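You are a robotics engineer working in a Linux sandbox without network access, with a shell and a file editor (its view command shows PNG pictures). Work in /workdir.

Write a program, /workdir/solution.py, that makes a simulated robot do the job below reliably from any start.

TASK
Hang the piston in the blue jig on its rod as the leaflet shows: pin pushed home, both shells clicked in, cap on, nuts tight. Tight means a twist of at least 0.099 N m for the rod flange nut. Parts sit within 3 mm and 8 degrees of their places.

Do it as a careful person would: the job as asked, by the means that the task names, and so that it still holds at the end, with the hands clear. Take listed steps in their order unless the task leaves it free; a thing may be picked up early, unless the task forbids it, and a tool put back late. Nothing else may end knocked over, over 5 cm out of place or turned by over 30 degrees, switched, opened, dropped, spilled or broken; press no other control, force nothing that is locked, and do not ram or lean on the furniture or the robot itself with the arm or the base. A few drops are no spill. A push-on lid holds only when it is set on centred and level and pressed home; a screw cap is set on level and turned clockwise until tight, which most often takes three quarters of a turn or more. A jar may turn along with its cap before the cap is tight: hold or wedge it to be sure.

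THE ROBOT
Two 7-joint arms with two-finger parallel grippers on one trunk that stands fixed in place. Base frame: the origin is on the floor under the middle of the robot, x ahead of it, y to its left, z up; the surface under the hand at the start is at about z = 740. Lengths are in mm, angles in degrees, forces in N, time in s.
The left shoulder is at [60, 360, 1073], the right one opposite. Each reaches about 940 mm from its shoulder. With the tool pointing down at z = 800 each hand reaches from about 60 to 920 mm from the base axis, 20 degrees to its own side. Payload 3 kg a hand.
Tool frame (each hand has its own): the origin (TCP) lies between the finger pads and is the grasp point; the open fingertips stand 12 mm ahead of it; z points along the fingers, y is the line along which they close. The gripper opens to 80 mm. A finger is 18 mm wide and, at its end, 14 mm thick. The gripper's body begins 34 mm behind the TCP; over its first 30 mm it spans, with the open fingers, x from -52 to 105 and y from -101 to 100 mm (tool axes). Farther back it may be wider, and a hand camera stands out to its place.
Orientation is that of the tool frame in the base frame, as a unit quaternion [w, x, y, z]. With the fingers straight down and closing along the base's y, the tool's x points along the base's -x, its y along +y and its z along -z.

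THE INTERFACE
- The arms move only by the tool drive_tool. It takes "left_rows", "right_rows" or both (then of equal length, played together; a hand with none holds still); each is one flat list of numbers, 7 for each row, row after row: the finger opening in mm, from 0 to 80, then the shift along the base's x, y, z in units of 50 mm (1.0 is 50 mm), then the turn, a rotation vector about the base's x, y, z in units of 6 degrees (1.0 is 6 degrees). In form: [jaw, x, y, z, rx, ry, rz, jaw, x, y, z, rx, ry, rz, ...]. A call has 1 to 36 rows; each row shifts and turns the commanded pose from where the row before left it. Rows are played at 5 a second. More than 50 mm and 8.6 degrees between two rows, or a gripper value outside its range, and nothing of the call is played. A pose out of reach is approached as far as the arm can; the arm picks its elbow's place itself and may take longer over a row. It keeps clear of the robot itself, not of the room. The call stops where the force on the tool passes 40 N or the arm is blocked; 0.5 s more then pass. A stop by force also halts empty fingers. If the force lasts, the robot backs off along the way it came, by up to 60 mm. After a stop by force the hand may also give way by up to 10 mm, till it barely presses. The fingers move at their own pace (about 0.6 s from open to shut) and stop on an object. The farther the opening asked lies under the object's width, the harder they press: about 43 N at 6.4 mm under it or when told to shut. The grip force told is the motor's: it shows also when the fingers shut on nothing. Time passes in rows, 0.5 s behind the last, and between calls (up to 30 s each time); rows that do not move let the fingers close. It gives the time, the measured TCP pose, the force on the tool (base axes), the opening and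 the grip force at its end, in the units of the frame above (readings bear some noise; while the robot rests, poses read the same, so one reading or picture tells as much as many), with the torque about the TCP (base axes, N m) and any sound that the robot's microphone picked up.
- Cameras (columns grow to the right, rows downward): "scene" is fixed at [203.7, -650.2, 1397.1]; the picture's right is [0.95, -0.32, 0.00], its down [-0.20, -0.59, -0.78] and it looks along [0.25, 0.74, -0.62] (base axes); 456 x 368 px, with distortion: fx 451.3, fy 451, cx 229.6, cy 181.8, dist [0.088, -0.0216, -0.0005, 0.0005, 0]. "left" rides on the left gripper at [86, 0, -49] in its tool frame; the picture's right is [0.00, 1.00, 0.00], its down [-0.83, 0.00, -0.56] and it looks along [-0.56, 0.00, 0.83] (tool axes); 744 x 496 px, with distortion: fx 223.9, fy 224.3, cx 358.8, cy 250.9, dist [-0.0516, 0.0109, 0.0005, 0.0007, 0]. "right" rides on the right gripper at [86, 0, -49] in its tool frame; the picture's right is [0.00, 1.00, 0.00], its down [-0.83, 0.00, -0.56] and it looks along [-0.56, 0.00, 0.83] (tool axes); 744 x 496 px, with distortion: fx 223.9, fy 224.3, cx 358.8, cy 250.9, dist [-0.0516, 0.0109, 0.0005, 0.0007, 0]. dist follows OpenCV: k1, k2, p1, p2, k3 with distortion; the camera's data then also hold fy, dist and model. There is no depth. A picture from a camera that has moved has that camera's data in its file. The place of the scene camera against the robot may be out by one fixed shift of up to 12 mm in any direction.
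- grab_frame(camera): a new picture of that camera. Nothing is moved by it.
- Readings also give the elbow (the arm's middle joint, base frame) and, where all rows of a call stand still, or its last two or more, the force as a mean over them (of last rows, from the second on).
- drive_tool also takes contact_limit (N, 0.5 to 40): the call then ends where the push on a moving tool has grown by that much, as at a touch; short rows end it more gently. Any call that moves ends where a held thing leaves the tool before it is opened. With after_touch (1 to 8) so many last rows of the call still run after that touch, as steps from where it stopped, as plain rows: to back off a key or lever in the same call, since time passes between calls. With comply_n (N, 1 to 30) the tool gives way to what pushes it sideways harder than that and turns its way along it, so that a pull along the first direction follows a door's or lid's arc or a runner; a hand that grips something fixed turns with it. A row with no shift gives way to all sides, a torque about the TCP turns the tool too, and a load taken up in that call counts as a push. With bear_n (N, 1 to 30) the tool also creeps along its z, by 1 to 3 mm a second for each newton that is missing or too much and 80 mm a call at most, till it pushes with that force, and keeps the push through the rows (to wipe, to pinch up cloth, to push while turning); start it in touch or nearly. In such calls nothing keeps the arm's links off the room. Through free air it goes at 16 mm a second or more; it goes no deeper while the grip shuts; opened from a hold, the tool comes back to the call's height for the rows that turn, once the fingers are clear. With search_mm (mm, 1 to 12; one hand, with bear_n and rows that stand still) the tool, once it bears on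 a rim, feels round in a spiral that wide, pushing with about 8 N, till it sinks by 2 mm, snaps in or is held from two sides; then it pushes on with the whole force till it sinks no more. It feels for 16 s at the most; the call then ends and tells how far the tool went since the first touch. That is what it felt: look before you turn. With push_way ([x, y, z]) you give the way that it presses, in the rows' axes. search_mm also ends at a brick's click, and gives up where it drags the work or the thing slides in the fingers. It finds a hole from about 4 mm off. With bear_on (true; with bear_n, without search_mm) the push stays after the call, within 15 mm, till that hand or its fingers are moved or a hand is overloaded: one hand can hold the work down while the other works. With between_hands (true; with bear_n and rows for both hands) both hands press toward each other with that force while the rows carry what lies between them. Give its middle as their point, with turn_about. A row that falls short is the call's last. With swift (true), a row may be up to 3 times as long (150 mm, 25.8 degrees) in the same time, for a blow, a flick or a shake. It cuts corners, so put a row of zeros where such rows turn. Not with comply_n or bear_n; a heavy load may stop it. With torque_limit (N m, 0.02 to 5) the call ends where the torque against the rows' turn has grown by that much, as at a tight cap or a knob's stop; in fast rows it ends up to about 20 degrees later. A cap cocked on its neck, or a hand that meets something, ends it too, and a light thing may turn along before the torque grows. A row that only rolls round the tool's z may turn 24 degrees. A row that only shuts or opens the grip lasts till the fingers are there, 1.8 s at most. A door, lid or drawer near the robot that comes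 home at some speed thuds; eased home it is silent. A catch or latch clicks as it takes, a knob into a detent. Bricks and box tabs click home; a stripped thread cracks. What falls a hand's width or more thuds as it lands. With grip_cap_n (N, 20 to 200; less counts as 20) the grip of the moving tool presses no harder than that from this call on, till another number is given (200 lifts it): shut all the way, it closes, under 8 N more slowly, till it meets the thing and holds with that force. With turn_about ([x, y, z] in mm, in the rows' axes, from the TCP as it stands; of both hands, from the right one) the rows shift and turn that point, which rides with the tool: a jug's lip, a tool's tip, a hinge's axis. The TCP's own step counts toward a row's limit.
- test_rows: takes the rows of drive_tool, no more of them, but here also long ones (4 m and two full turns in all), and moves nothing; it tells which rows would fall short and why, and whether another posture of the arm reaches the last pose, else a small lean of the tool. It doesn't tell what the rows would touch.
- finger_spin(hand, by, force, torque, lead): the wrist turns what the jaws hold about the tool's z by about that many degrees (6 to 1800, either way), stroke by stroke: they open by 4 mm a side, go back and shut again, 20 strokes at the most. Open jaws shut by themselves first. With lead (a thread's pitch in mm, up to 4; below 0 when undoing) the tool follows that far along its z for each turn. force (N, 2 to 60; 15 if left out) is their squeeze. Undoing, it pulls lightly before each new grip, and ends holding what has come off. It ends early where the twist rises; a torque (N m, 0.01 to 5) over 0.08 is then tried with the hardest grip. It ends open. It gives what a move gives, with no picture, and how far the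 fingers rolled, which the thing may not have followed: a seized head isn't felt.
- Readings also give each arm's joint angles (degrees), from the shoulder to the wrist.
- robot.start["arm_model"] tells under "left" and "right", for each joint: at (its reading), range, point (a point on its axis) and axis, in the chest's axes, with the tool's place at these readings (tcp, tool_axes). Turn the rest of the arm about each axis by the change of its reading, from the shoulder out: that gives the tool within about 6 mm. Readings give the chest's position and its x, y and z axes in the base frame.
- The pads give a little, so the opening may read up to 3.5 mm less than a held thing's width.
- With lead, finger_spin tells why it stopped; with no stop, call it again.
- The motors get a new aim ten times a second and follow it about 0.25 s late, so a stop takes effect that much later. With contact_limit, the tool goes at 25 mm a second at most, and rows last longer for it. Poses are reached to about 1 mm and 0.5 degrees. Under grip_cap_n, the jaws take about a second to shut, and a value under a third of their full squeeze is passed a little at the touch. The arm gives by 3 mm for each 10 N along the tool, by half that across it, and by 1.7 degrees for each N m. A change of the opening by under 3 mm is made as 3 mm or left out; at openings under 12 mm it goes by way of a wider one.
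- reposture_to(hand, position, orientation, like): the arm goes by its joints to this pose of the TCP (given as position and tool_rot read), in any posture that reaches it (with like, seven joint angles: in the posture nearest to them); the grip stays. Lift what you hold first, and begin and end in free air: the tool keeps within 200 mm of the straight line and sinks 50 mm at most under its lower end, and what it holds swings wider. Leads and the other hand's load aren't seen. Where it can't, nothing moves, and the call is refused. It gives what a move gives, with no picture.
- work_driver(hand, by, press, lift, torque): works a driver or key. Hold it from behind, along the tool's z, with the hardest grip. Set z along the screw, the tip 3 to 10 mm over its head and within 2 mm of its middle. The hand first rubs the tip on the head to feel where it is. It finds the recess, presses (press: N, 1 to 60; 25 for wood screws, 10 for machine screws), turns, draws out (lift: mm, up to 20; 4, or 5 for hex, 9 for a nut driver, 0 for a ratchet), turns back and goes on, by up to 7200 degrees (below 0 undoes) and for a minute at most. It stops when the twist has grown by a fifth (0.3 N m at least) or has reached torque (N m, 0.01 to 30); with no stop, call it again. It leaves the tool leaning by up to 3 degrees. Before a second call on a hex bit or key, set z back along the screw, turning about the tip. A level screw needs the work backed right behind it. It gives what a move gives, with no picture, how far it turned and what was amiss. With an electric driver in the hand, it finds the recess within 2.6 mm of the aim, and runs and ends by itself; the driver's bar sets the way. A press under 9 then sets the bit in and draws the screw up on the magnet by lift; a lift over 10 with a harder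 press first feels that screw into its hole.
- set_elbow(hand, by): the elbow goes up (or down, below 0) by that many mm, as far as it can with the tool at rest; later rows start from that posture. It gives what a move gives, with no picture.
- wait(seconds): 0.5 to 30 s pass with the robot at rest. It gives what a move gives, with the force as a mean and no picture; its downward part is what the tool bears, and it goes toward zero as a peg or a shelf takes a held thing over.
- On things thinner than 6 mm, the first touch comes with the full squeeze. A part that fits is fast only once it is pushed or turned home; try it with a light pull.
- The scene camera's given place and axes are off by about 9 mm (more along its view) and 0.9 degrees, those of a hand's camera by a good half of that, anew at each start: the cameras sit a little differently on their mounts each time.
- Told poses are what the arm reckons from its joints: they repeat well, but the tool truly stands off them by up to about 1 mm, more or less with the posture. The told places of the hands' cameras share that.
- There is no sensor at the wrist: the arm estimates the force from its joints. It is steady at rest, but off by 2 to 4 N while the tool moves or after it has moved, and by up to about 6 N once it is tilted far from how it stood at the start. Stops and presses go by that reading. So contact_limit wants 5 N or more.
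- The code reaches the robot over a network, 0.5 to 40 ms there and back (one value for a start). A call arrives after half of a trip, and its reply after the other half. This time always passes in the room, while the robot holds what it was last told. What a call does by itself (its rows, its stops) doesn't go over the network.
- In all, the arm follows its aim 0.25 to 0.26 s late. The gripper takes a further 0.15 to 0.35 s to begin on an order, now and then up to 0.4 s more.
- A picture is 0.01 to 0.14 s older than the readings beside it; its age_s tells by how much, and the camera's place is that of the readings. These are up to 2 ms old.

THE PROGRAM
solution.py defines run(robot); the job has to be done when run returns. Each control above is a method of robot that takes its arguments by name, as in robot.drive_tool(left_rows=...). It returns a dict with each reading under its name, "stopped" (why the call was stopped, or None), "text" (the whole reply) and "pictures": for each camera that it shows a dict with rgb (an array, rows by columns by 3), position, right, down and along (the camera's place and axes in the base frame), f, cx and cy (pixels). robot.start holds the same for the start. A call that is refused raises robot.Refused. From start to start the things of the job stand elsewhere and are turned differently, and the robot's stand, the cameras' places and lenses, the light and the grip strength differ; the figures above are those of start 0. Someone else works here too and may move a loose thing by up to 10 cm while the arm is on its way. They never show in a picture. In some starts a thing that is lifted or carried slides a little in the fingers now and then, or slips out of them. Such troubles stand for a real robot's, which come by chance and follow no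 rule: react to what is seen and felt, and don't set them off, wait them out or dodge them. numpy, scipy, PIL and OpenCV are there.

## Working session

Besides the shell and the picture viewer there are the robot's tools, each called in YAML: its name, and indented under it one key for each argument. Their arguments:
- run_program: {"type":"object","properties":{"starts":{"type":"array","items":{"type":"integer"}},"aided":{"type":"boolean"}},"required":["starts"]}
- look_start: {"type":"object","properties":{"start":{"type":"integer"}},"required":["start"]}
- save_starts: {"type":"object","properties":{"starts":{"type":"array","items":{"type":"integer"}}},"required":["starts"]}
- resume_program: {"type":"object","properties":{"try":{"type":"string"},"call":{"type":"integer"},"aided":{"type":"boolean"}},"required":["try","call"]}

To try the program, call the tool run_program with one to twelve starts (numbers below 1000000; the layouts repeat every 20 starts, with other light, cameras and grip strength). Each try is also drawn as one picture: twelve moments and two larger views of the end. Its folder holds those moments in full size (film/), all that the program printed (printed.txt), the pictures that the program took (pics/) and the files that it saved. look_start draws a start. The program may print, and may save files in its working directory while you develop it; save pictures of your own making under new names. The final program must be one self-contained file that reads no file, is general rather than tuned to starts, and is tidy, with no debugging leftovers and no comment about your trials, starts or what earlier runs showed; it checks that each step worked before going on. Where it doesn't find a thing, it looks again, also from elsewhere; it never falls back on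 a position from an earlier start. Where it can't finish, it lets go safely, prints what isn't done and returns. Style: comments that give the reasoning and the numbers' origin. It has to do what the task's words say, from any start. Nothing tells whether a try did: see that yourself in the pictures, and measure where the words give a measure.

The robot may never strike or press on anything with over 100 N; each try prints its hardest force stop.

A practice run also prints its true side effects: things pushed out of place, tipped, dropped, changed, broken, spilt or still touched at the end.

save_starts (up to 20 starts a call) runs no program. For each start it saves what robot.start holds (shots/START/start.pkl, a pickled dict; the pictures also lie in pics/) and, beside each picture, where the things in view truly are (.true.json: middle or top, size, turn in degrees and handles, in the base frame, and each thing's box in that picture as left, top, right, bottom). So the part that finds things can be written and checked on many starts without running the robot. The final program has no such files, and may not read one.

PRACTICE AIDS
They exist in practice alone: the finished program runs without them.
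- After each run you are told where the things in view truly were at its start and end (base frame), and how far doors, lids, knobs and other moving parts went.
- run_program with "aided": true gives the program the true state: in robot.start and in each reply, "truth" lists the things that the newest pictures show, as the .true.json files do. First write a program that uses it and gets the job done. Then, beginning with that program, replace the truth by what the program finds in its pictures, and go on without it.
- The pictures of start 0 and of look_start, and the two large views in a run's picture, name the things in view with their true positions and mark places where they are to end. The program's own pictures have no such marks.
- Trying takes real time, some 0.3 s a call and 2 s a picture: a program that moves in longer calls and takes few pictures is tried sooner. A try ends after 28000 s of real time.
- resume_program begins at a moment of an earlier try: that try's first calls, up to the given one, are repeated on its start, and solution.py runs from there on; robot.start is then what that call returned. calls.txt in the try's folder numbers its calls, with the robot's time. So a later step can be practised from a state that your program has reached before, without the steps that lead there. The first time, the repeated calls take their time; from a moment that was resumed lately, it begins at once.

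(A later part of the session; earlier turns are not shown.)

```bash
cd /workdir && A=1 J=1 W=170 python3 dev/l.py 031_start33 "=== fit_cap" "RECOVER" | tail -9; V=1 python3 dev/mock.py "[5]" 3 2>&1 | grep -B5 -A2 SHORT | head -12 | cut -c1-170
```

```text
  #321 l repos [608,257.8,957.9] w 36.0 J [-14,34,5,103,58,98,39]
  #322 l drive [608.3,257.3,829.2] w 36.0 J [-13,49,5,97,57,93,31]
  #324 l drive [608.1,258.5,843.7] w 36.0 J [-13,47,5,98,57,93,32]
  #325 l repos [621.2,246.4,844.2] w 36.0 J [-10,62,8,72,43,112,32]
  #326 l repos [634.3,235.7,844.1] w 36.0 J [-4,85,11,27,34,135,42]
  #327 l drive [632.4,235.3,827.5] w 36.0 J [-5,88,14,26,30,134,42]
  #328 l drive [632.6,235.4,825.8] w 36.0 J [-5,88,14,26,30,133,42]
PRINT Setback: the left arm fell short
RECOVER
 best cap [ 80. 191.  14.] left 63 19.8 [621, 273, 759] t48 y106
PICK cap left grip 31 cost 19.8 [621, 273, 759] t48 y106
 best cap [ 50. 210.  38.] left 18 12.1 [593, 259, 808] t90 y145
 best cap [ 50. 210.  38.] left 18 12.1 [593, 259, 808] t90 y145
HOPFAIL left [634, 266, 841] t42 y-170 [ -19.   55.   34.   78.  -12.   94. -154.] -> [555, 286, 818] t90 y105 [  80.   75.  -51.  150. -159.  101.   57.]
SHORT left [555, 286, 818] t90 y68 [  79.   74.  -50.  150. -159.  101.   56.]
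SHORT left [555, 286, 818] t90 y111 [  79.   74.  -50.  150. -159.  101.   56.]
SHORT left [556, 288, 837] t91 y-16 [  81.   73.  -53.  151. -159.  100.   57.]
SHORT left [555, 286, 834] t90 y116 [  81.   74.  -53.  151. -159.  100.   58.]
Setback: the left arm fell short
 best cap [ 50. 210.  38.] left 22 12.4 [593, 259, 809] t78 y-170
```

```bash
cd /workdir && wc -l src/*.py && cat src/h_hands.py
```

```text
   261 src/a_geom.py
   114 src/b_models.py
   162 src/c_kin.py
   368 src/d_vision.py
   153 src/e_kinds.py
   192 src/f_scene.py
   121 src/g_arm.py
   518 src/h_hands.py
   414 src/i_job.py
  2303 total


# ---------------------------------------------------------------------------------------------
# Both arms among the things: getting about, looking, picking up and putting down
# ---------------------------------------------------------------------------------------------

UP = np.array([0, 0, STAND_OFF])
MARGIN = 18.0       # room kept on long moves, whose exact way is the robot's own choice

# The jaws may come at a hemmed-in part askew (degrees) and off centre (mm): as they close, they
# push it straight and into their middle.
SQUARE_ON = [(0, 0)]
ANY_WAY = list(product((0, -15, 15, -30, 30), (0, -14, 14, -28, 28)))

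Option = namedtuple("Option", "cost arm index tool opened posture")
# What is still to pay from each way of lying; and, for each arm, from each grip by fitting the
# part or by putting it down. `ready` tells of a pose on the bench whether that is the goal.
Route = namedtuple("Route", "to_go finals after ready")


def with_camera_at(point, yaw, tilt):
    """The tool pose that puts the camera there, the tool tilted forward by `tilt`."""
    return pose(point) @ rz(yaw) @ ry(tilt) @ DOWN @ shift(-86, 0, 49)


def raised(T, z):
    return shift(0, 0, max(z - T[2, 3], 0)) @ T


class Hands:
    def __init__(self, robot, scene):
        readings, self.sounds = dict(robot.start), []
        self.arms = [Arm(robot, side, readings, self.sounds) for side in ("left", "right")]
        self.scene = scene
        self.chosen, self.failed = None, []     # options that led to a setback are shunned

    # ----- choosing among tool poses -----

    def postures(self, chain, room, tools):
        """For each pose, a posture with room for the wrist, also as it backs off, and its strain."""
        easiest, reached = chain.reach(tools)
        postures, strain = easiest.copy(), np.full(len(tools), np.inf)
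        # Another angle of the last joint swings the wrist round the tool, out of something's way.
        for swing in (0, 25, -25, 50, -50):
            i = np.flatnonzero(np.isfinite(reached) & np.isinf(strain))
            if len(i):
                back = tools[i] @ shift(0, 0, -STAND_OFF)
                q, free = chain.inverse(tools[i], easiest[i] + swing * np.eye(7)[6],
                                        15 * bool(swing), ease=False, joints=6)
                behind = chain.inverse(back, q, 8, ease=False)[0]
                above, there = chain.inverse(pose(UP) @ back, behind, 8, ease=False)
                free &= there & (chain.strain(q)[0] < UTMOST)
                for posture in (q, behind, above):
                    free &= room.for_balls(*chain.balls(posture)) > 10
                cost = (2 * chain.strain(q)[0] + chain.strain(above)[0]) / 3 + abs(swing) / 20
                postures[i], strain[i] = q, np.where(free, cost, np.inf)
        return postures, strain

    def efforts(self, arms, room, tools, shut, opened, way=UP):
        """For each arm, how hard it is to work at each pose (inf: impossible), and the postures.

        The hand needs room there, back along its z, along `way`, and up from the ends of both.
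        """
        shut, opened = (np.broadcast_to(x, len(tools)) for x in (shut, opened))
        clear = np.where(hand_height(tools, opened) - room.floor >= TIGHTEST, FAR, 0)
        back = tools @ shift(0, 0, -STAND_OFF)
        tests = [(tools, STAND_OFF), (pose(way / 2) @ tools, 0)] + [
            (shift(0, 0, h) @ end, 0) for end in (pose(way) @ tools, back)
            for h in (0, 30, 60, 100, 150)]
        for poses, swept in tests:
            i = np.flatnonzero(clear >= TIGHTEST)
            clear[i] = np.minimum(clear[i], room.for_hand(poses[i], shut[i], opened[i], swept))
        result = {}
        for arm in arms:
            cost, postures = np.full(len(tools), np.inf), np.zeros((len(tools), 7))
            # Far over on the other side an arm would meet the parked one.
            i = np.flatnonzero((clear >= TIGHTEST) & (arm.sign * tools[:, 1, 3] > -230))
            if len(i):
                postures[i], strain = self.postures(arm.chain, room, tools[i])
                cost[i] = strain + 5 * np.exp(-clear[i] / 5)
            for failure in self.failed:
                if failure.arm is arm:
                    cost += [3 * (np.max(gap(T, failure.tool)) < 10) for T in tools]
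            result[arm] = cost, postures
        return result

    def easiest(self, room, tools, costs, shut, opened, way=UP):
        """The cheapest option, or None. `costs` has each pose's own cost for each arm."""
        shut, opened = (np.broadcast_to(x, len(tools)) for x in (shut, opened))
        costs = {arm: np.broadcast_to(cost, len(tools)) + 0.4 * arm.parked
                 for arm, cost in costs.items()}
        untried, best = np.min(list(costs.values()), 0), None
        untried[hand_height(tools, opened) - room.floor < TIGHTEST] = np.inf
        while untried.min() + 1 < (best.cost if best else np.inf):
            i = np.flatnonzero(untried < untried.min() + 2)
            untried[i] = np.inf
            for arm, (effort, postures) in self.efforts(costs, room, tools[i], shut[i], opened[i],
                                                        way).items():
                total = effort + costs[arm][i]
                k = total.argmin()
                if total[k] < (best.cost if best else np.inf):
                    best = Option(total[k], arm, i[k], tools[i[k]], opened[i[k]], postures[k])
        return best

    def choose(self, purpose, *arguments):
        self.chosen = self.easiest(*arguments)
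        if self.chosen is None:
            raise Setback(f"there is no room to {purpose}")
        return self.chosen

    # ----- getting about -----

    def hop(self, arm, goal, posture):
        """Go straight if the goal is near, else up, across by the joints, and down again."""
        room, start, chain = self.scene.room(), arm.aim, arm.chain
        levels = np.arange(min(start[2, 3], goal[2, 3]), 1220, 25)
        ups, overs = (np.array([raised(T, z) for z in levels]) for T in (start, goal))
        q_ups, up = chain.inverse(ups, np.tile(arm.joints, (len(levels), 1)), 25, ease=False)
        q_overs, over = chain.inverse(overs, np.tile(posture, (len(levels), 1)), 25, ease=False)
        ends = arm.clearance(room, np.array([start, goal]))
        wrist = room.for_balls(*chain.balls(np.linspace(arm.joints, q_overs[0], 6)))
        if (np.abs(q_overs[0] - arm.joints).max() < 35 and wrist.min() > min(8, wrist[0] - 1)
                and arm.clearance(room, between(start, goal)) > min(8, ends - 1)):
            arm.glide(goal)
            return True
        for k in np.flatnonzero(up & over):
            stops = np.array(chain.course(q_ups[k], q_overs[k]))
            q = np.vstack([spaced(a, b, 4) for a, b in zip(stops, stops[1:])])
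            if (room.for_balls(*chain.balls(q)).min() > 10
                    and arm.clearance(room, chain.forward(q)[0]) > MARGIN):
                if ups[k][2, 3] > start[2, 3]:
                    arm.glide(ups[k])
                    if np.abs(arm.joints - q_ups[k]).max() > 15:    # it picked another elbow
                        return self.hop(arm, goal, posture)
                tools = [*chain.forward(stops)[0][1:-1], overs[k]]
                if not all(arm.swing(tool, q) for tool, q in zip(tools, stops[1:])):
                    # With its elbow swung far out the robot finds few ways by the joints.
                    arm.call("set_elbow", hand=arm.side, by=100)
                    return False
                if overs[k][2, 3] > goal[2, 3]:
                    arm.glide(goal)
                return True
        return False

    def travel(self, arm, goal, posture=None):
        """Bring the arm to a free pose; the other one makes way."""
        for other in self.arms:
            if other is not arm:
                self.park(other)
        self.move(arm, goal, posture)
        arm.parked = False

    def doorstep(self, arm, T, posture):
        """A pose and posture beside T from which the arm can rise over everything, or None."""
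        room, chain = self.scene.room(), arm.chain
        steps = np.array([shift(x, y, z) @ T for r in (70, 140) for z in (0, 40)
                          for x, y in circle(r, n=8)])
        tops = np.array([raised(step, room.floor + OVER_ALL) for step in steps])
        q, there = chain.inverse(steps, np.tile(posture, (len(steps), 1)), 25, ease=False)
        q_tops, rises = chain.inverse(tops, q, 25, ease=False)
        least = min(8, arm.clearance(room, T[None]) - 1)
        for k in np.argsort(chain.strain(q)[0] + chain.strain(q_tops)[0]):
            tools = np.vstack([between(T, steps[k]), between(steps[k], tops[k], 25)])
            if (there[k] and rises[k] and arm.clearance(room, tools) > least
                    and room.for_balls(*chain.balls(np.linspace(posture, q[k], 6))).min() > 8):
                return steps[k], q[k]
        return None

    def move(self, arm, goal, posture=None):
        """Hop there; else by way of a pose in the open, with a step aside at either end."""
        arm.parked = False
        if posture is None:
            posture = arm.chain.reach(goal[None])[0][0]
        if self.hop(arm, goal, posture):
            return
        neutral = shift(420, arm.sign * 200, 1080) @ DOWN
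        in_the_open = neutral, arm.chain.reach(neutral[None])[0][0]
        if not self.hop(arm, *in_the_open) and (out := self.doorstep(arm, arm.aim, arm.joints)):
            arm.glide(out[0])
            self.hop(arm, *in_the_open)
        if not self.hop(arm, goal, posture):
            door = self.doorstep(arm, goal, posture)
            if not (door and self.hop(arm, *door)):
                raise Setback(f"there is no clear way for the {arm.side} arm")
            arm.glide(goal)

    def spread(self, arm, opening):
        """Set the jaws of an empty hand; from higher up, if they would meet something here."""
        room = self.scene.room()
        for _ in range(3):
            now, then = room.for_hand(np.array([arm.aim] * 2), arm.width, [arm.width, opening])
            if opening > arm.width and then < min(now - 0.5, 8):
                arm.glide(pose(UP / 2) @ arm.aim)
        arm.set_jaw(opening)

    def park(self, arm):
        if not arm.parked:
            self.move(arm, shift(300, arm.sign * 660, 990) @ DOWN)
            arm.parked = True

    # ----- looking -----

    def inspect(self, arm, near, posture, point):
        """Come to the pose by way of two that see the point from beside and from straight above.

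        Returns the pictures from these poses, as far as there is room for them.
        """
        room, stops = self.scene.room(), []
        camera = near @ inv(arm.tool_in_camera)
        sides = [pose(point) @ rz(a) @ pose(-point) for a in (40, -40, 25, -25)]
        overs = [pose((point - camera[:3, 3]) * (share, share, 0)) for share in (1, 0.7)]
        slanted = angle(camera[:3, 3] - point, UP) > 25 and angle(camera[:3, 2], -UP) < 42
        for moves in [sides] + [overs] * (slanted and not arm.part):
            tools = np.array([shift(0, 0, h) @ move @ near for h in (10, 35, 70) for move in moves])
            q, there = arm.chain.inverse(tools, np.tile(posture, (len(tools), 1)), 25, ease=False)
            there &= room.for_balls(*arm.chain.balls(q)) > 10
            stops += islice((stop for stop in zip(tools[there], q[there]) if arm.clearance(
                room, between(pose(4 * UP) @ stop[0], stop[0], 25)) > 10), 1)
        views = []
        for stop in (*stops, (near, posture)):
            self.travel(arm, *stop)
            views.append(arm.look())
        return views

    def survey(self):
        """Pictures of the whole work place, five with each hand, from over the tallest things."""
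        views = []
        for arm, dy in zip(self.arms, (0, -60)):    # more of the parts lie to the right
            self.spread(arm, 80)
            for x, y, z, yaw, tilt in ((-110, 50, 280, 0, 20), (-110, 200, 280, 0, 20),
                                       (20, 210, 280, -60, 20), (20, 70, 290, -110, 25),
                                       (-20, 110, 280, -30, 0)):
                point = self.scene.beside_jig(x, arm.sign * y + dy, z)
                point[0] = min(point[0], 690)       # farther out the arm cannot rise from there
                self.travel(arm, with_camera_at(point, arm.sign * yaw, tilt))
                views.append(arm.look())
        return views

    def look_around(self, point):
        """Pictures of a place from three sides, as near as there is room for."""
        views = []
        for heading in (0, 75, -75):
            tools, costs = [], []
            for off, tilt, distance in product((0, -25, 25), (5, 25), (190, 250, 320)):
                aimed = with_camera_at(point, heading + off, tilt)
                along = aimed[:3, :3] @ (-0.56, 0, 0.83)
                tools.append(pose(-distance * along) @ aimed)
                costs.append(distance / 60 + abs(off) / 30)
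            option = self.easiest(self.scene.room(), np.array(tools),
                                  dict.fromkeys(self.arms, costs), 80, 80)
            if option:
                self.spread(option.arm, 80)
                self.travel(option.arm, option.tool, option.posture)
                views.append(option.arm.look())
        return views

    def find(self, part):
        """Look for a lost part: in its seat, where it was lost, and all over the work place."""
        if part.body is None and part.last is not None:
            heights = [part.seat.at(0)[2, 3]] if part.lost_over_seat else []
            for z in (*heights, self.scene.floor + 10):
                views = self.look_around(np.r_[part.last[:2], z])
                if views and self.scene.locate(part, views, part.last, (150, 150)):
                    return
        if part.body is None:
            self.scene.take_stock(self.survey())
        if part.lost_over_seat and part.seat.hides:
            part.body = part.seat.landings(part)[0]
        if part.body is None:
            self.scene.decoys.clear()
            raise Setback(f"the {part.name} was not found")

    def confirm(self, part, views):
        """Find the part again in near pictures; someone may have moved it by up to 100 mm."""
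        body, middle = part.body, part.middle
        if not any(self.scene.locate(part, views, middle, (half, half)) for half in (25, 130)):
            self.scene.decoys.append(body)
            part.lose()
            raise Setback(f"the {part.name} is no longer where it was seen")

    def check_grip(self, arm, views):
        """Fit the held part anew, and tell whether it is seen to hang in a way that the pads allow.

        Only a clearly better fit shows that it slid between them.
        """
        body, screens = arm.part.body, self.scene.bodies(arm.part.body)
        loose = Body(body.solid, body.T, SLID, pivot=body.pivot, held=True)
        slides = [(x, 0, z, 0, 0, 0) for r in (3.5, 7) for x, z in arc(r, 0, 135, 4)]
        slid = refit(loose, views, screens, [*slides, (0, 0, 0, 0, 10, 0), (0, 0, 0, 0, 20, 0)])
        stayed = refit(body, views, screens)
        if slid.score > max(stayed.score + 0.15, SURE):
            arm.part.body = slid
        elif stayed.score > DOUBTFUL:
            arm.part.body = stayed
        return max(slid.score, stayed.score) > 0.8 * DOUBTFUL     # the fingers hide much of it

    # ----- picking up and putting down -----

    def best_grip(self, part, T, route, ways=SQUARE_ON, stay=None, room=None):
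        """The cheapest way to take the part from the pose T; better still near the pose `stay`."""
        kind, room = part.kind, room or self.scene.room(part.body)
        itself = Room(-np.inf, [Body(part.solid, T)])
        skin = apply(T, part.solid.skin[::3])
        onward = {arm: np.minimum(route.finals[arm], route.after) for arm in self.arms}
        usable = np.isfinite(np.min(list(onward.values()), 0)) & kind.off_bench(
            shift(0, 0, -room.floor) @ T, kind.slack)
        choices = []
        for k, (askew, off) in product(np.flatnonzero(usable), ways):
            square = T @ kind.grips[k]
            tool = pose(square[:3, 3], rz(askew) @ square) @ shift(0, off, 0)
            opened = kind.width[k] + kind.slack[k] + 2 * abs(off) + abs(askew) / 3
            extra = 0
            if askew or off:
                pushed = apply(tool @ inv(square), skin)
                # A shell's thin end would be pushed aside, or stay askew between the pads.
                if (kind is SHELL_KIND and kind.final[k] or opened > 80
                        or itself.for_hand(tool[None], opened, opened, STAND_OFF)[0] < 3
                        or room.tree.query(pushed, distance_upper_bound=3)[0].min() < 3):
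                    continue
                extra = 3 + (abs(askew) + abs(off)) / 8
            choices.append((k, tool, opened, MOVE + kind.cost[k] + extra))
        if not choices:
            return None
        index, tools, opened, cost = map(np.array, zip(*choices))
        costs = {arm: cost + onward[arm][index] for arm in self.arms}
        if stay:
            costs[stay.arm] -= [1.5 * (np.max(gap(tool, stay.tool)) < 14) for tool in tools]
        option = self.easiest(room, tools, costs, kind.width[index], opened)
        return option and option._replace(index=index[option.index])

    def approach(self, part, route):
        """Stand off the part, ready to grip it, if there is room; near pictures may change that."""
        if self.best_grip(part, part.body.T, route, ANY_WAY) is None:
            self.confirm(part, self.look_around(part.middle))
        before = None
        for _ in range(4):
            option = self.chosen = self.best_grip(part, part.body.T, route, ANY_WAY, before)
            if option is None:
                return None
            self.spread(option.arm, option.opened)
            if before and before.arm is option.arm and np.max(gap(option.tool, before.tool)) < 15:
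                return option
            before, stand_off = option, option.tool @ shift(0, 0, -STAND_OFF)
            self.confirm(part, self.inspect(option.arm, stand_off, option.posture, part.middle))
        raise Setback(f"the pictures of the {part.name} disagree")

    def drag(self, part, route):
        """Draw a part that cannot be gripped along the bench, under one open fingertip."""
        T, room = part.body.T, self.scene.room(part.body)
        skin = apply(T, part.solid.skin)
        # The finger has to bear over what the part stands on, or that would only rock.
        plan = (skin @ part.body.frame)[:, :2]
        foot = plan[skin[:, 2] < skin[:, 2].min() + 1]
        top = skin[((plan > foot.min(0) - 2) & (plan < foot.max(0) + 2)).all(1)]
        top, points = top[top[:, 2] > top[:, 2].max() - 1], []
        while len(top):
            patch = norm(top - top[0]) < 16
            points.append(top[patch].mean(0))
            top = top[~patch]
        # A leaning finger bears with the lower edge of its tip, whose middle is 47 mm off the TCP.
        tools = np.array([pose(point) @ rz(yaw) @ ry(180 + lean)
                          @ shift(7 * np.sign(lean), side, -12.2 - 0.03 * abs(lean))
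                          for point in points for yaw in range(0, 360, 20)
                          for lean in (0, -18, 18, 35) for side in (-47, 47)])
        costs = np.repeat(norm(np.array(points) - part.middle) / 20, len(tools) // len(points))
        least = min(room.tree.query(skin)[0].min(), 3) - 0.5

        def hardship(way):
            then, end = self.best_grip(part, pose(way) @ T, route), part.middle + way
            if then:
                return then.cost + norm(way) / 30
            return 300 + 200 * sum(norm(end - p) < 40 for p in part.hemmed_in) - room.tree.query(
                end + UP)[0]

        ways = [way for length in (60, 110) for way in np.c_[circle(length, n=16), np.zeros(16)]
                if self.scene.on_bench(part.middle + way)
                and room.tree.query(skin + spaced(0 * way, way, 6)[:, None])[0].min() > least]
        for way in sorted(ways, key=hardship):
            option = self.easiest(room, tools, dict.fromkeys(self.arms, costs), 80, 80, way)
            if option:
                break
        else:
            raise Setback(f"there is no room to take the {part.name}")
        self.chosen, arm, before = option, option.arm, part.middle
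        part.hemmed_in.append(before)
        self.spread(arm, 80)
        stand_off = option.tool @ shift(0, 0, -STAND_OFF)
        self.confirm(part, self.inspect(arm, stand_off, option.posture, before))
        if norm(part.middle - before) < 6:
            goal = pose(part.middle - before) @ option.tool
            arm.way_out = stand_off
            # The arm gives by 3 mm for 10 N, so it is sent well under the part's top.
            if arm.creep(shift(0, 0, 3) @ goal) or arm.creep(shift(0, 0, -9) @ goal, step=1):
                part.lose(pose(way))
                arm.way_out = pose(way + UP) @ goal
                arm.line(pose(way) @ arm.aim, 5, bear_n=5, push_way=[0, 0, -1])
            arm.withdraw()

    def pick(self, part, option):
        arm, width = option.arm, part.kind.width[option.index]
        arm.way_out = option.tool @ shift(0, 0, -STAND_OFF)
        arm.glide(arm.way_out)
        arm.creep(option.tool)
        part.body.score = 0.0       # should this grip fail, the part has to be found afresh
        if gap(arm.tool, option.tool)[0] > 3:
            raise Setback(f"the fingers met something on their way to the {part.name}")
        arm.set_jaw(0)
        # The pads give, so the opening may read up to 3.5 mm less than the part's width.
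        if not max(width - 4, 0.4) < arm.width < width + 2.5:
            arm.set_jaw(option.opened)
            raise Setback(f"the fingers missed the {part.name}")
        # The closing pads have centred and squared the part; the rest of the miss stays.
        grip = part.kind.grips[option.index]
        miss = inv(arm.tool) @ part.body.T @ grip
        held = shift(miss[0, 3], 0, miss[2, 3]) @ ry(turn_of(miss)[1]) @ inv(grip)
        # How high and how level it lay is known better than where it lay along the pads.
        level = ry(np.degrees(np.arctan2(arm.tool[2, 0], arm.tool[2, 2])))
        prior = HELD if part.body.prior[2] < 1 else SLID
        part.body = Body(part.solid, held, prior, level, grip[:3, 3], held=True)
        arm.part, arm.grip, arm.held_width = part, grip, arm.width
        arm.way_out = pose(UP) @ arm.aim
        arm.withdraw()

    def spots(self, part, near):
        """Free places on the bench, the roomy and near ones first."""
        grid = np.array([self.scene.beside_jig(x, y) for x in range(-170, 111, 20)
                         for y in range(-290, 216, 20)])
        points = self.scene.room().points
        free = cKDTree(points[:, :2]).query(grid[:, :2])[0]
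        free -= norm(part.solid.a - part.solid.middle).max()
        cost = norm((grid - near)[:, :2]) / 150 + 4 * np.exp(-free / 35)
        cost[free < 15] = np.inf
        while np.isfinite(cost.min()):
            spot = grid[cost.argmin()]
            cost[norm(grid - spot) < 55] = np.inf
            yield spot

    def plan_drop(self, arm, route):
        """Where and how to let the held part go, so that it can be taken well from there."""
        part, room, best = arm.part, self.scene.room(), None
        opened = arm.width + LET_GO
        ways = [(route.to_go[k] + cost, T @ twin, rest, height)
                for k, rest in enumerate(part.kind.rests) for T, height, cost in rest.drops
                for twin in part.kind.twins]
        over_bench = hand_height(np.array([way[1] for way in ways]) @ inv(part.body.T), opened)
        # A part that has slid in the fingers may have to be let go a little over the bench.
        lifts = np.maximum(TIGHTEST + 0.1 - over_bench, 0)
        costs = np.array([way[0] for way in ways]) + 4 * np.maximum(lifts - 2, 0)
        for way in np.argsort(costs)[:4]:
            _, T, rest, height = ways[way]
            for count, spot in enumerate(islice(self.spots(part, arm.tool[:3, 3]), 10)):
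                if best and best[0] < costs[way] + 4 + 0.7 * count:
                    break
                places = np.array([pose(spot) @ rz(yaw) for yaw in range(0, 360, 20)])
                poses = places @ shift(0, 0, lifts[way]) @ T
                tools = poses @ inv(part.body.T)
                effort, postures = self.efforts([arm], room, tools, arm.width, opened)[arm]
                for k in np.argsort(effort)[:min(5, np.isfinite(effort).sum())]:
                    lies = places[k] @ rest.T
                    then = None if route.ready(lies) else self.best_grip(part, lies, route)
                    total = effort[k] + 0.3 * count + costs[way] - ways[way][0] + (
                        0 if route.ready(lies) else then.cost if then else 100)
                    if not best or total < best[0]:
                        option = Option(total, arm, k, tools[k], opened, postures[k])
                        best = total, option, poses[k], part.lying(lies, rest.prior), height
        if not best:
            raise Setback(f"there is no room to put the {part.name} down")
        return best[1:]

    def put_down(self, arm):
        part = arm.part
        self.chosen, drop, lying, height = self.plan_drop(arm, part.route)
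        self.travel(arm, pose(UP) @ self.chosen.tool, self.chosen.posture)
        self.check_grip(arm, [arm.look()])
        goal = drop @ inv(part.body.T)
        arm.way_out = pose(UP) @ goal
        arm.glide(pose(UP * 0.6) @ goal)
        # A part that is to stand on the bench is taken 4 mm on, slowly, till it is felt to.
        if not arm.creep(shift(0, 0, 0 if height else 4) @ goal) and not height:
            arm.creep(shift(0, 0, -4) @ goal, step=1)
        self.let_go(arm, lying)

    def let_go(self, arm, body):
        arm.part.body, arm.part = body, None
        arm.set_jaw(arm.width + LET_GO)
        arm.way_out = arm.aim @ shift(0, 0, -STAND_OFF)
        arm.withdraw()

    def fetch(self, part, route, done):
        """Shift and turn the part till `done` says so, or an arm holds it by a grip to fit it."""
        part.route = route
        for _ in range(8):
            self.find(part)
            if done():
                return None
            option = self.approach(part, route)
            if done():
                return None
            if option is None:
                self.drag(part, route)
                continue
            self.pick(part, option)
            if route.finals[option.arm][option.index] < route.after[option.index]:
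                return option.arm
            self.put_down(option.arm)
        raise Setback(f"the {part.name} would not lie as it should")

    def lay_out(self, part, to_go, after, ready):
        """Shift and turn the part till `ready` holds of its pose on the bench."""
        never = dict.fromkeys(self.arms, np.full(len(after), np.inf))
        self.fetch(part, Route(to_go, never, after, ready), lambda: ready(part.body.T))

    def recover(self):
        """Get the hands free and empty, should a setback have left them otherwise."""
        for arm in self.arms:
            arm.withdraw()
            if arm.part:
                self.put_down(arm)
```

```bash
cd /workdir && cat src/i_job.py
```

```text
# ---------------------------------------------------------------------------------------------
# The job
# ---------------------------------------------------------------------------------------------

TRIES = 12          # for each step
PITCH = 1.25        # of the studs' M8 thread
THREAD = 7.0        # a nut slips over the stud's end till it is this far over the cap
TORQUE = 0.125      # N m: a quarter over the 0.099 asked for, as the wrist's reading is rough
BIG_END = shift(0, 0, ROD_LENGTH)
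HOLLOW = 11.2       # this deep in a shell, the corners of shut fingertips are 4 mm over it
# The holes take a miss of about 0.6 mm. They are felt for on a golden spiral, out to 3.2 mm.
SPIRAL = np.vstack([arc(0.5 * np.sqrt(k), 137.5 * k, 0, 1) for k in range(1, 42)])


class Seat:
    """A part's place: its pose T in the frame of a host, and the way out of it from there.

    Along that way the part meets a rim at `rim` if it is off centre; it is fed in down to
    `stop`, and is in from `enough`. From the rim it is tried again at the shifts `tries`. Once
    it is let go it lies in one of the poses `lies` (from its place), most likely the first. In a
    seat that `hides` it, it is hard to see but can be felt.
    """

    def __init__(self, host, T, rim, stop, enough, way=(0, 0, 1), tries=SPIRAL,
                 lies=(np.eye(4),), hides=False):
        self.host, self.T, self.rim, self.stop, self.enough = host, T, rim, stop, enough
        self.own_way, self.free = np.array(way, float), rim + 12
        self.lies, self.hides = lies, hides
        across = np.eye(3)[self.own_way == 0]
        self.tries = np.vstack([(0, 0), *tries]) @ across

    @property
    def way(self):
        return (self.host.T @ self.T)[:3, :3] @ self.own_way

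    def at(self, distance):
        return pose(self.way * distance) @ self.host.T @ self.T

    def landings(self, part):
        return [Body(part.solid, self.at(0) @ T, SEATED, self.at(0)) for T in self.lies]

    def holds(self, part):
        if part.body is None or part.body.held:
            return False
        off = inv(self.at(0)) @ part.body.T
        out = off[:3, 3] @ self.own_way
        tilt = min(angle(off[:3, :3] @ twin[:3, :3] @ self.own_way, self.own_way)
                   for twin in part.kind.twins)
        return norm(off[:3, 3] - out * self.own_way) < 4 and out < self.enough + 2 and tilt < 15


class Job:
    def __init__(self, robot):
        self.rod, self.cap = Part("rod", ROD_KIND), Part("cap", CAP_KIND)
        self.pin = Part("pin", PIN_KIND)
        self.copper = Part("copper shell", SHELL_KIND, copper=True)
        self.silver = Part("silver shell", SHELL_KIND, copper=False)
        self.nuts = [Part("first nut", NUT_KIND), Part("second nut", NUT_KIND)]
        # Large parts are looked for first, since their edges would mislead the search for small.
        self.scene = Scene([self.rod, self.cap, self.pin, self.copper, self.silver, *self.nuts])
        self.hands = Hands(robot, self.scene)
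        self.rolled = dict.fromkeys(self.nuts, 0.0)     # how far each nut has been turned
        self.steps = [
            ("find the jig and the parts", self.look_over),
            ("move the parts that lie close to the jig", self.make_room),
            ("stand the rod in the piston", self.fit_rod),
            ("push the pin home", self.fit_pin),
            ("click the copper shell into the rod", self.fit_copper),
            ("click the silver shell into the cap", self.fit_silver),
            ("put the cap on", self.fit_cap),
            ("tighten the first nut", partial(self.fit_nut, self.nuts[0], -STUD_Y)),
            ("turn the piston square again", self.square_up),
            ("tighten the second nut", partial(self.fit_nut, self.nuts[1], STUD_Y)),
            ("turn the piston square again", self.square_up),
            ("take the hands clear", self.stand_back),
        ]

    def run(self):
        for k, (_, step) in enumerate(self.steps):
            if not self.attempt(step):
                self.attempt(self.stand_back)
                print("Not done:", "; ".join(name for name, _ in self.steps[k:-1]) or "hands clear")
                return
        print("Done: pin home, both shells clicked in, cap on, both nuts tight.")

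    def attempt(self, step, tries=None):
        hands = self.hands
        hands.chosen, hands.failed = None, []
        hands.sounds.clear()
        for _ in range(tries or TRIES):
            try:
                hands.recover()
                step()
                return True
            except Setback as setback:
                print(f"Setback: {setback}")
                if hands.chosen:
                    hands.failed.append(hands.chosen)
        return False

    # ----- what all parts have in common -----

    def route_to(self, part, seat):
        """What it costs to reach the seat with each grip and arm, and so from each way of lying."""
        kind, finals, lowest = part.kind, {}, max(seat.stop, 0)
        i = np.flatnonzero(kind.final)
        efforts = self.hands.efforts(self.hands.arms, self.scene.room(part.body),
                                     seat.at(lowest) @ kind.grips[i], kind.width[i],
                                     kind.width[i] + LET_GO, seat.way * (seat.free - lowest))
        for arm, (effort, _) in efforts.items():
            costs = np.full(len(kind.grips), np.inf)
            costs[i] = effort
            finals[arm] = kind.any_twin(costs)
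        to_go, after = kind.route(np.min(list(finals.values()), 0))
        if not np.isfinite(to_go).any():
            self.hands.failed.clear()
            raise Setback(f"there is no room to fit the {part.name}")
        return Route(to_go, finals, after, lambda T: False)

    def sight(self, host, views):
        """Fit the host anew, from the posture in which the hand will work on it."""
        loose, screens = host is self.cap.body, self.scene.bodies(host)
        found = refit(host, views, screens, NUDGES[:3] * loose)
        if found.score < SURE:      # between the posts the work can turn by 5 degrees either way
            found = refit(host, views, screens, [(0, 0, 0, 0, 0, a) for a in (5, 10)])
        if found.score > DOUBTFUL:
            host.T = found.T
        elif loose:
            self.cap.lose()
            raise Setback("the cap is not where it was left")
        elif found.score < DOUBTFUL / 2:
            raise Setback("the work does not stand in the jig as it did")

    def bring(self, part, seat):
        """Bring the part into its seat. Returns the arm that holds it (None if it lay there)."""
        hands = self.hands
        part.seat = seat
        if seat.holds(part):
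            return None
        arm = hands.fetch(part, self.route_to(part, seat), lambda: seat.holds(part))
        if arm is None:
            return None
        twins, lowest = part.kind.twins, max(seat.stop, 0)
        option = hands.choose(f"fit the {part.name}", self.scene.room(),
                              seat.at(lowest) @ twins @ arm.grip, {arm: 0}, arm.width,
                              arm.width + LET_GO, seat.way * (seat.free - lowest))

        def tool_at(distance):
            return seat.at(distance) @ twins[option.index] @ inv(part.body.T)

        def is_in():
            return (arm.tool[:3, 3] - tool_at(0)[:3, 3]) @ seat.way < seat.enough

        views = hands.inspect(arm, tool_at(seat.free), option.posture, seat.at(seat.rim)[:3, 3])
        if not hands.check_grip(arm, views):
            raise Setback(f"the {part.name} hangs askew in the fingers")
        self.sight(seat.host, views)
        arm.way_out = tool_at(seat.free)
        arm.glide(arm.way_out)
        for aside in seat.tries @ seat.at(0)[:3, :3].T:
            arm.creep(pose(aside) @ tool_at(seat.rim + 3))
            # The arm stops 0.25 s late: slowly over the rim, lest the part turn in the fingers.
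            if not arm.creep(pose(aside) @ tool_at(max(seat.rim - 9, seat.stop)), 6, step=0.7):
                arm.creep(pose(aside) @ tool_at(seat.stop), step=2.5)
            if is_in():
                return arm
        raise Setback(f"the {part.name} would not go in")

    def place(self, part, seat):
        """Bring the part into its seat and leave it there."""
        arm = self.bring(part, seat)
        if arm:
            self.hands.let_go(arm, seat.landings(part)[0])
        return arm

    def bear_on(self, purpose, host, tools, opening, way, without=None):
        """Bring an empty hand, seeing the host on the way, to `way` off one of these tool poses.

        The poses are in the host's frame. Returns the arm, that pose in the base frame, and the
        pictures.
        """
        option = self.hands.choose(purpose, self.scene.room(without), host.T @ np.array(tools),
                                   dict.fromkeys(self.hands.arms, 0), opening, opening, way)
        arm = option.arm
        self.hands.spread(arm, opening)
        views = self.hands.inspect(arm, pose(way) @ option.tool, option.posture, option.tool[:3, 3])
        self.sight(host, views)
        goal = host.T @ tools[option.index]
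        arm.way_out = pose(way) @ goal
        arm.glide(arm.way_out)
        return arm, goal, views

    # ----- the steps -----

    def look_over(self):
        scene, hands = self.scene, self.hands
        for arm in hands.arms:
            arm.glide(raised(arm.aim, scene.floor + 70))
            arm.set_jaw(80)
            arm.mount.T = mount_from_pads(arm.look())
        for arm, y in zip(hands.arms * 2, (80, -80, 280, -280)):
            hands.travel(arm, with_camera_at((520, y, 1170), 0, 20))
            if scene.find_jig(arm.look()):
                views = hands.survey()
                if scene.calibrate(views):
                    scene.take_stock(views)
                    return
        raise Setback("the jig was not found")

    def make_room(self):
        """Move the parts that the standing rod would hem in, while they can still be reached."""
        scene, hands = self.scene, self.hands
        work = Body(ROD.joined(CAP, BIG_END[:3, 3]), scene.fixed["piston"].T)
        later = Room(scene.floor, [work, *scene.fixed.values()])

        def move(part):
            finals = np.where(part.kind.final, 0, np.inf)
            to_go, after = part.kind.route(finals)
            route = Route(to_go, dict.fromkeys(hands.arms, finals), after, None)
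            hands.lay_out(part, to_go, after,
                          lambda T: hands.best_grip(part, T, route, ANY_WAY, room=later))

        for part in scene.loose:
            if part.body and part is not self.rod:
                # A part that stays where it is gets another chance when its turn comes.
                self.attempt(partial(move, part), tries=3)

    def fit_rod(self):
        # The small end comes to stand on the piston's floor, its bore 0.5 mm under the piston's.
        piston = self.scene.fixed["piston"]
        arm = self.place(self.rod, Seat(piston, shift(0, 0, -0.5), rim=29, stop=-4, enough=2.5,
                                        tries=[(0.6 * k * s, 0) for k in range(1, 8)
                                               for s in (1, -1)]))
        rod = Body(ROD, piston.T, (1, 1, 0.3, 0.3, 0.3, 2), piston.T, BIG_END[:3, 3])
        if arm:
            rod = refit(rod, [arm.look()], self.scene.bodies(self.rod.body))
            if rod.score < DOUBTFUL:
                self.rod.lose()
                raise Setback("the rod does not stand in the piston")
        self.scene.loose.remove(self.rod)
        self.scene.fixed["rod"] = rod

    def fit_pin(self):
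        # The fingers can carry the pin to 21 mm from home, where it is well into the small end.
        piston = self.scene.fixed["piston"]
        seat = Seat(piston, np.eye(4), rim=58, stop=21, enough=25, way=(-1, 0, 0),
                    lies=[shift(-out, 0, 0) for out in (21, 28, 35, 42)])
        self.place(self.pin, seat)
        # Home is 2 mm inside the boss. The edge of one finger's tip fits into the bore.
        opening, short = 28, 5
        tools = [shift(-PIN_LENGTH / 2 - short, 0, 0) @ ry(lean) @ TIP_EDGE
                 @ shift(0, side * (opening / 2 + 6.5), 0)
                 for lean in (153, 148) for side in (1, -1)]
        arm, goal, _ = self.bear_on("push the pin", piston, tools, opening, seat.way * 35,
                                    self.pin.body)
        for force in (12, 25):
            arm.creep(pose(-seat.way * (short + 6)) @ goal, force, step=2)
            left = (arm.tool[:3, 3] - goal[:3, 3]) @ seat.way + short
            if left < 1.5:
                break
        arm.withdraw()
        if left > 2.5:
            raise Setback("the pin sticks")
        self.scene.loose.remove(self.pin)

    def press_tools(self, T):
        """Shut fingertips in a shell's hollow: upright, or tilted to pass under the studs."""
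        tools = [DOWN @ shift(0, 0, -12.2)] + [
            shift(2, 0, 0) @ ry(-130) @ TIP_EDGE @ rz(camera) for camera in (0, 180)]
        return np.array([T @ shift(0, 0, -HOLLOW) @ rz(side) @ tool
                         for side in (0, 180) for tool in tools])

    def shell_seat(self, host, T, rim):
        # The shell is let go 7.3 mm high, with the fingertips 1 mm over the joint face.
        lies = [shift(x, 0, 1) @ rx(roll) for x in (0, 4, -4) for roll in (0, 22, -22, 45, -45)]
        return Seat(host, T, rim, stop=SHELL_OVERLAP + 1.8, enough=11.5, tries=circle(1.5, n=4),
                    lies=lies, hides=True)

    def clicked(self):
        return any("snap" in sound for sound in self.hands.sounds)

    def press(self, shell, seat, forces):
        arm, goal, views = self.bear_on(f"press the {shell.name}", seat.host,
                                        self.press_tools(seat.T), 0, UP, shell.body)
        # A shell that lies rolled or askew jams. So the fingertips, spread to cover both its ends,
        # first feel whether one stands over the joint face; the pictures then tell which.
        arm.set_jaw(19)
        arm.creep(shift(0, 0, HOLLOW + 1) @ goal, 6, step=1.5)
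        if arm.tool[2, 3] - goal[2, 3] > HOLLOW + 4:
            rolled = [body for body, T in zip(seat.landings(shell), seat.lies) if T[2, 2] < 1]
            screens = self.scene.bodies(shell.body)
            shell.body = max((settle(body, views, screens) for body in rolled),
                             key=lambda body: body.score)
        else:
            shell.body = seat.landings(shell)[0]
            arm.glide(shift(0, 0, HOLLOW + 6) @ goal)
            arm.set_jaw(0)
            for force in forces:
                if not self.clicked():
                    arm.creep(shift(0, 0, -22) @ goal, force, step=2)
        arm.withdraw()

    def line_up(self, shell, seat):
        """Shut the pads on the faces of the bore, which pushes back a shell that stands out."""
        tools = [seat.T @ twin @ grip.T for twin in HALF_TURN
                 for grip in grips((0, 18, -3), "x", [180, 210, 240, 255, 270], 7, 22)]
        arm, goal, _ = self.bear_on(f"line the {shell.name} up", seat.host, tools, 54, UP,
                                    shell.body)
        if not arm.creep(goal):
            arm.set_jaw(0)
            arm.set_jaw(34)
        arm.withdraw()

    def click_in(self, shell, seat):
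        if not self.clicked():
            self.place(shell, seat)
            self.press(shell, seat, (12, 22, 30))
        if not self.clicked():
            self.line_up(shell, seat)
            self.press(shell, seat, (12, 24, 30, 36))
        if not self.clicked():
            if seat.holds(shell):
                shell.lose()
            raise Setback(f"the {shell.name} did not click")
        self.scene.loose.remove(shell)

    def fit_copper(self):
        rod = self.scene.fixed["rod"]
        self.click_in(self.copper, self.shell_seat(rod, BIG_END, rim=STUD_LENGTH + 10))
        rod.solid = rod.solid.joined(SHELL, BIG_END[:3, 3])

    def fit_silver(self):
        cap, hands = self.cap, self.hands

        def ready(T):
            """The cap lies bore up on the bench, with room to lay the shell in and to press it."""
            if T[2, 2] > -0.995 or T[2, 3] > self.scene.floor + CAP_HEIGHT + 2:
                return False
            room = self.scene.room(cap.body, self.silver.body)
            laying = shift(0, 0, SHELL_OVERLAP + 2) @ T @ rx(180) @ SHELL_KIND.grips[:4]
            options = [hands.easiest(room, tools, dict.fromkeys(hands.arms, 0), 0, 30)
                       for tools in (laying, self.press_tools(T @ rx(180)))]
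            return all(option and option.cost < 4.5 for option in options)

        hands.lay_out(cap, *CAP_KIND.route(np.inf, home=BORE_UP), ready)
        self.click_in(self.silver, self.shell_seat(cap.body, rx(180), rim=SADDLE))
        cap.solid = cap.body.solid = CAP.joined(shell_solid(-1))

    def fit_cap(self):
        rod = self.scene.fixed["rod"]
        self.place(self.cap, Seat(rod, BIG_END, rim=STUD_LENGTH, stop=-4, enough=2.5))
        self.scene.loose.remove(self.cap)
        rod.solid = rod.solid.joined(self.cap.solid, BIG_END[:3, 3])

    def fit_nut(self, nut, y):
        rod = self.scene.fixed["rod"]
        T = BIG_END @ shift(0, y, CAP_HEIGHT)
        seat = Seat(rod, T, rim=STUD_LENGTH - CAP_HEIGHT, stop=3, enough=8.8,
                    lies=[shift(0, 0, z) for z in (THREAD, THREAD / 2, 0)], hides=True)
        tools = T @ NUT_KIND.grips[NUT_KIND.final]

        def height():
            """The tool's height over its last place: 1 mm more, to keep the tips off the cap."""
            return shift(0, 0, max(THREAD - self.rolled[nut] * PITCH / 360, 1))

        arm = self.bring(nut, seat)
        if arm:
            self.rolled[nut], nut.body, arm.part = 0.0, seat.landings(nut)[0], None
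        else:
            arm, goal, _ = self.bear_on("turn the nut", rod, height() @ tools, 24, UP / 2, nut.body)
            arm.creep(goal)
        # The tool does not follow the thread well by itself, so it is set lower between turns.
        for _ in range(8):
            stopped = arm.call("finger_spin", hand=arm.side, by=600, torque=TORQUE, lead=PITCH)
            self.rolled[nut] += arm.readings.pop("fingers rolled", 0)
            arm.aim, arm.jaw = arm.tool, arm.width
            gone = arm.width < 18       # the jaws end 8 mm wider than what they held
            if stopped or gone:
                break
            arm.creep(shift(0, 0, (rod.T @ height() @ tools[0] - arm.aim)[2, 3]) @ arm.aim)
        arm.set_jaw(24)
        arm.way_out = pose(UP) @ arm.aim
        arm.withdraw()
        if gone or not stopped:
            nut.lose()
        # A twist that rises before four fifths of the thread are run down is not the seat's.
        if gone or "torque asked for" not in stopped or self.rolled[nut] < 0.8 * THREAD / PITCH * 360:
            raise Setback(f"the {nut.name} is not tight ({stopped[:80]})")
        self.scene.loose.remove(nut)
        rod.solid = rod.solid.joined(NUT, T[:3, 3])

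    def square_up(self):
        """Tightening turns the work till the rod meets the posts. Flat pads turn it back."""
        rod, jig = self.scene.fixed["rod"], self.scene.fixed["jig"]
        tools = [BIG_END @ shift(0, 0, CAP_HEIGHT + 3) @ rz(side) @ DOWN for side in (90, -90)]
        arm, goal, _ = self.bear_on("turn the piston back", rod, tools, 40, UP)
        back = rz(-turn_of(inv(jig.T) @ rod.T)[2])
        goal = pose(goal[:3, 3], back @ goal)
        if arm.creep(goal):
            raise Setback("the fingers met the cap")
        arm.set_jaw(0)
        arm.set_jaw(40)
        arm.withdraw()
        rod.T = rod.T @ back

    def stand_back(self):
        for arm in self.hands.arms:
            self.hands.park(arm)


def run(robot):
    Job(robot).run()
```

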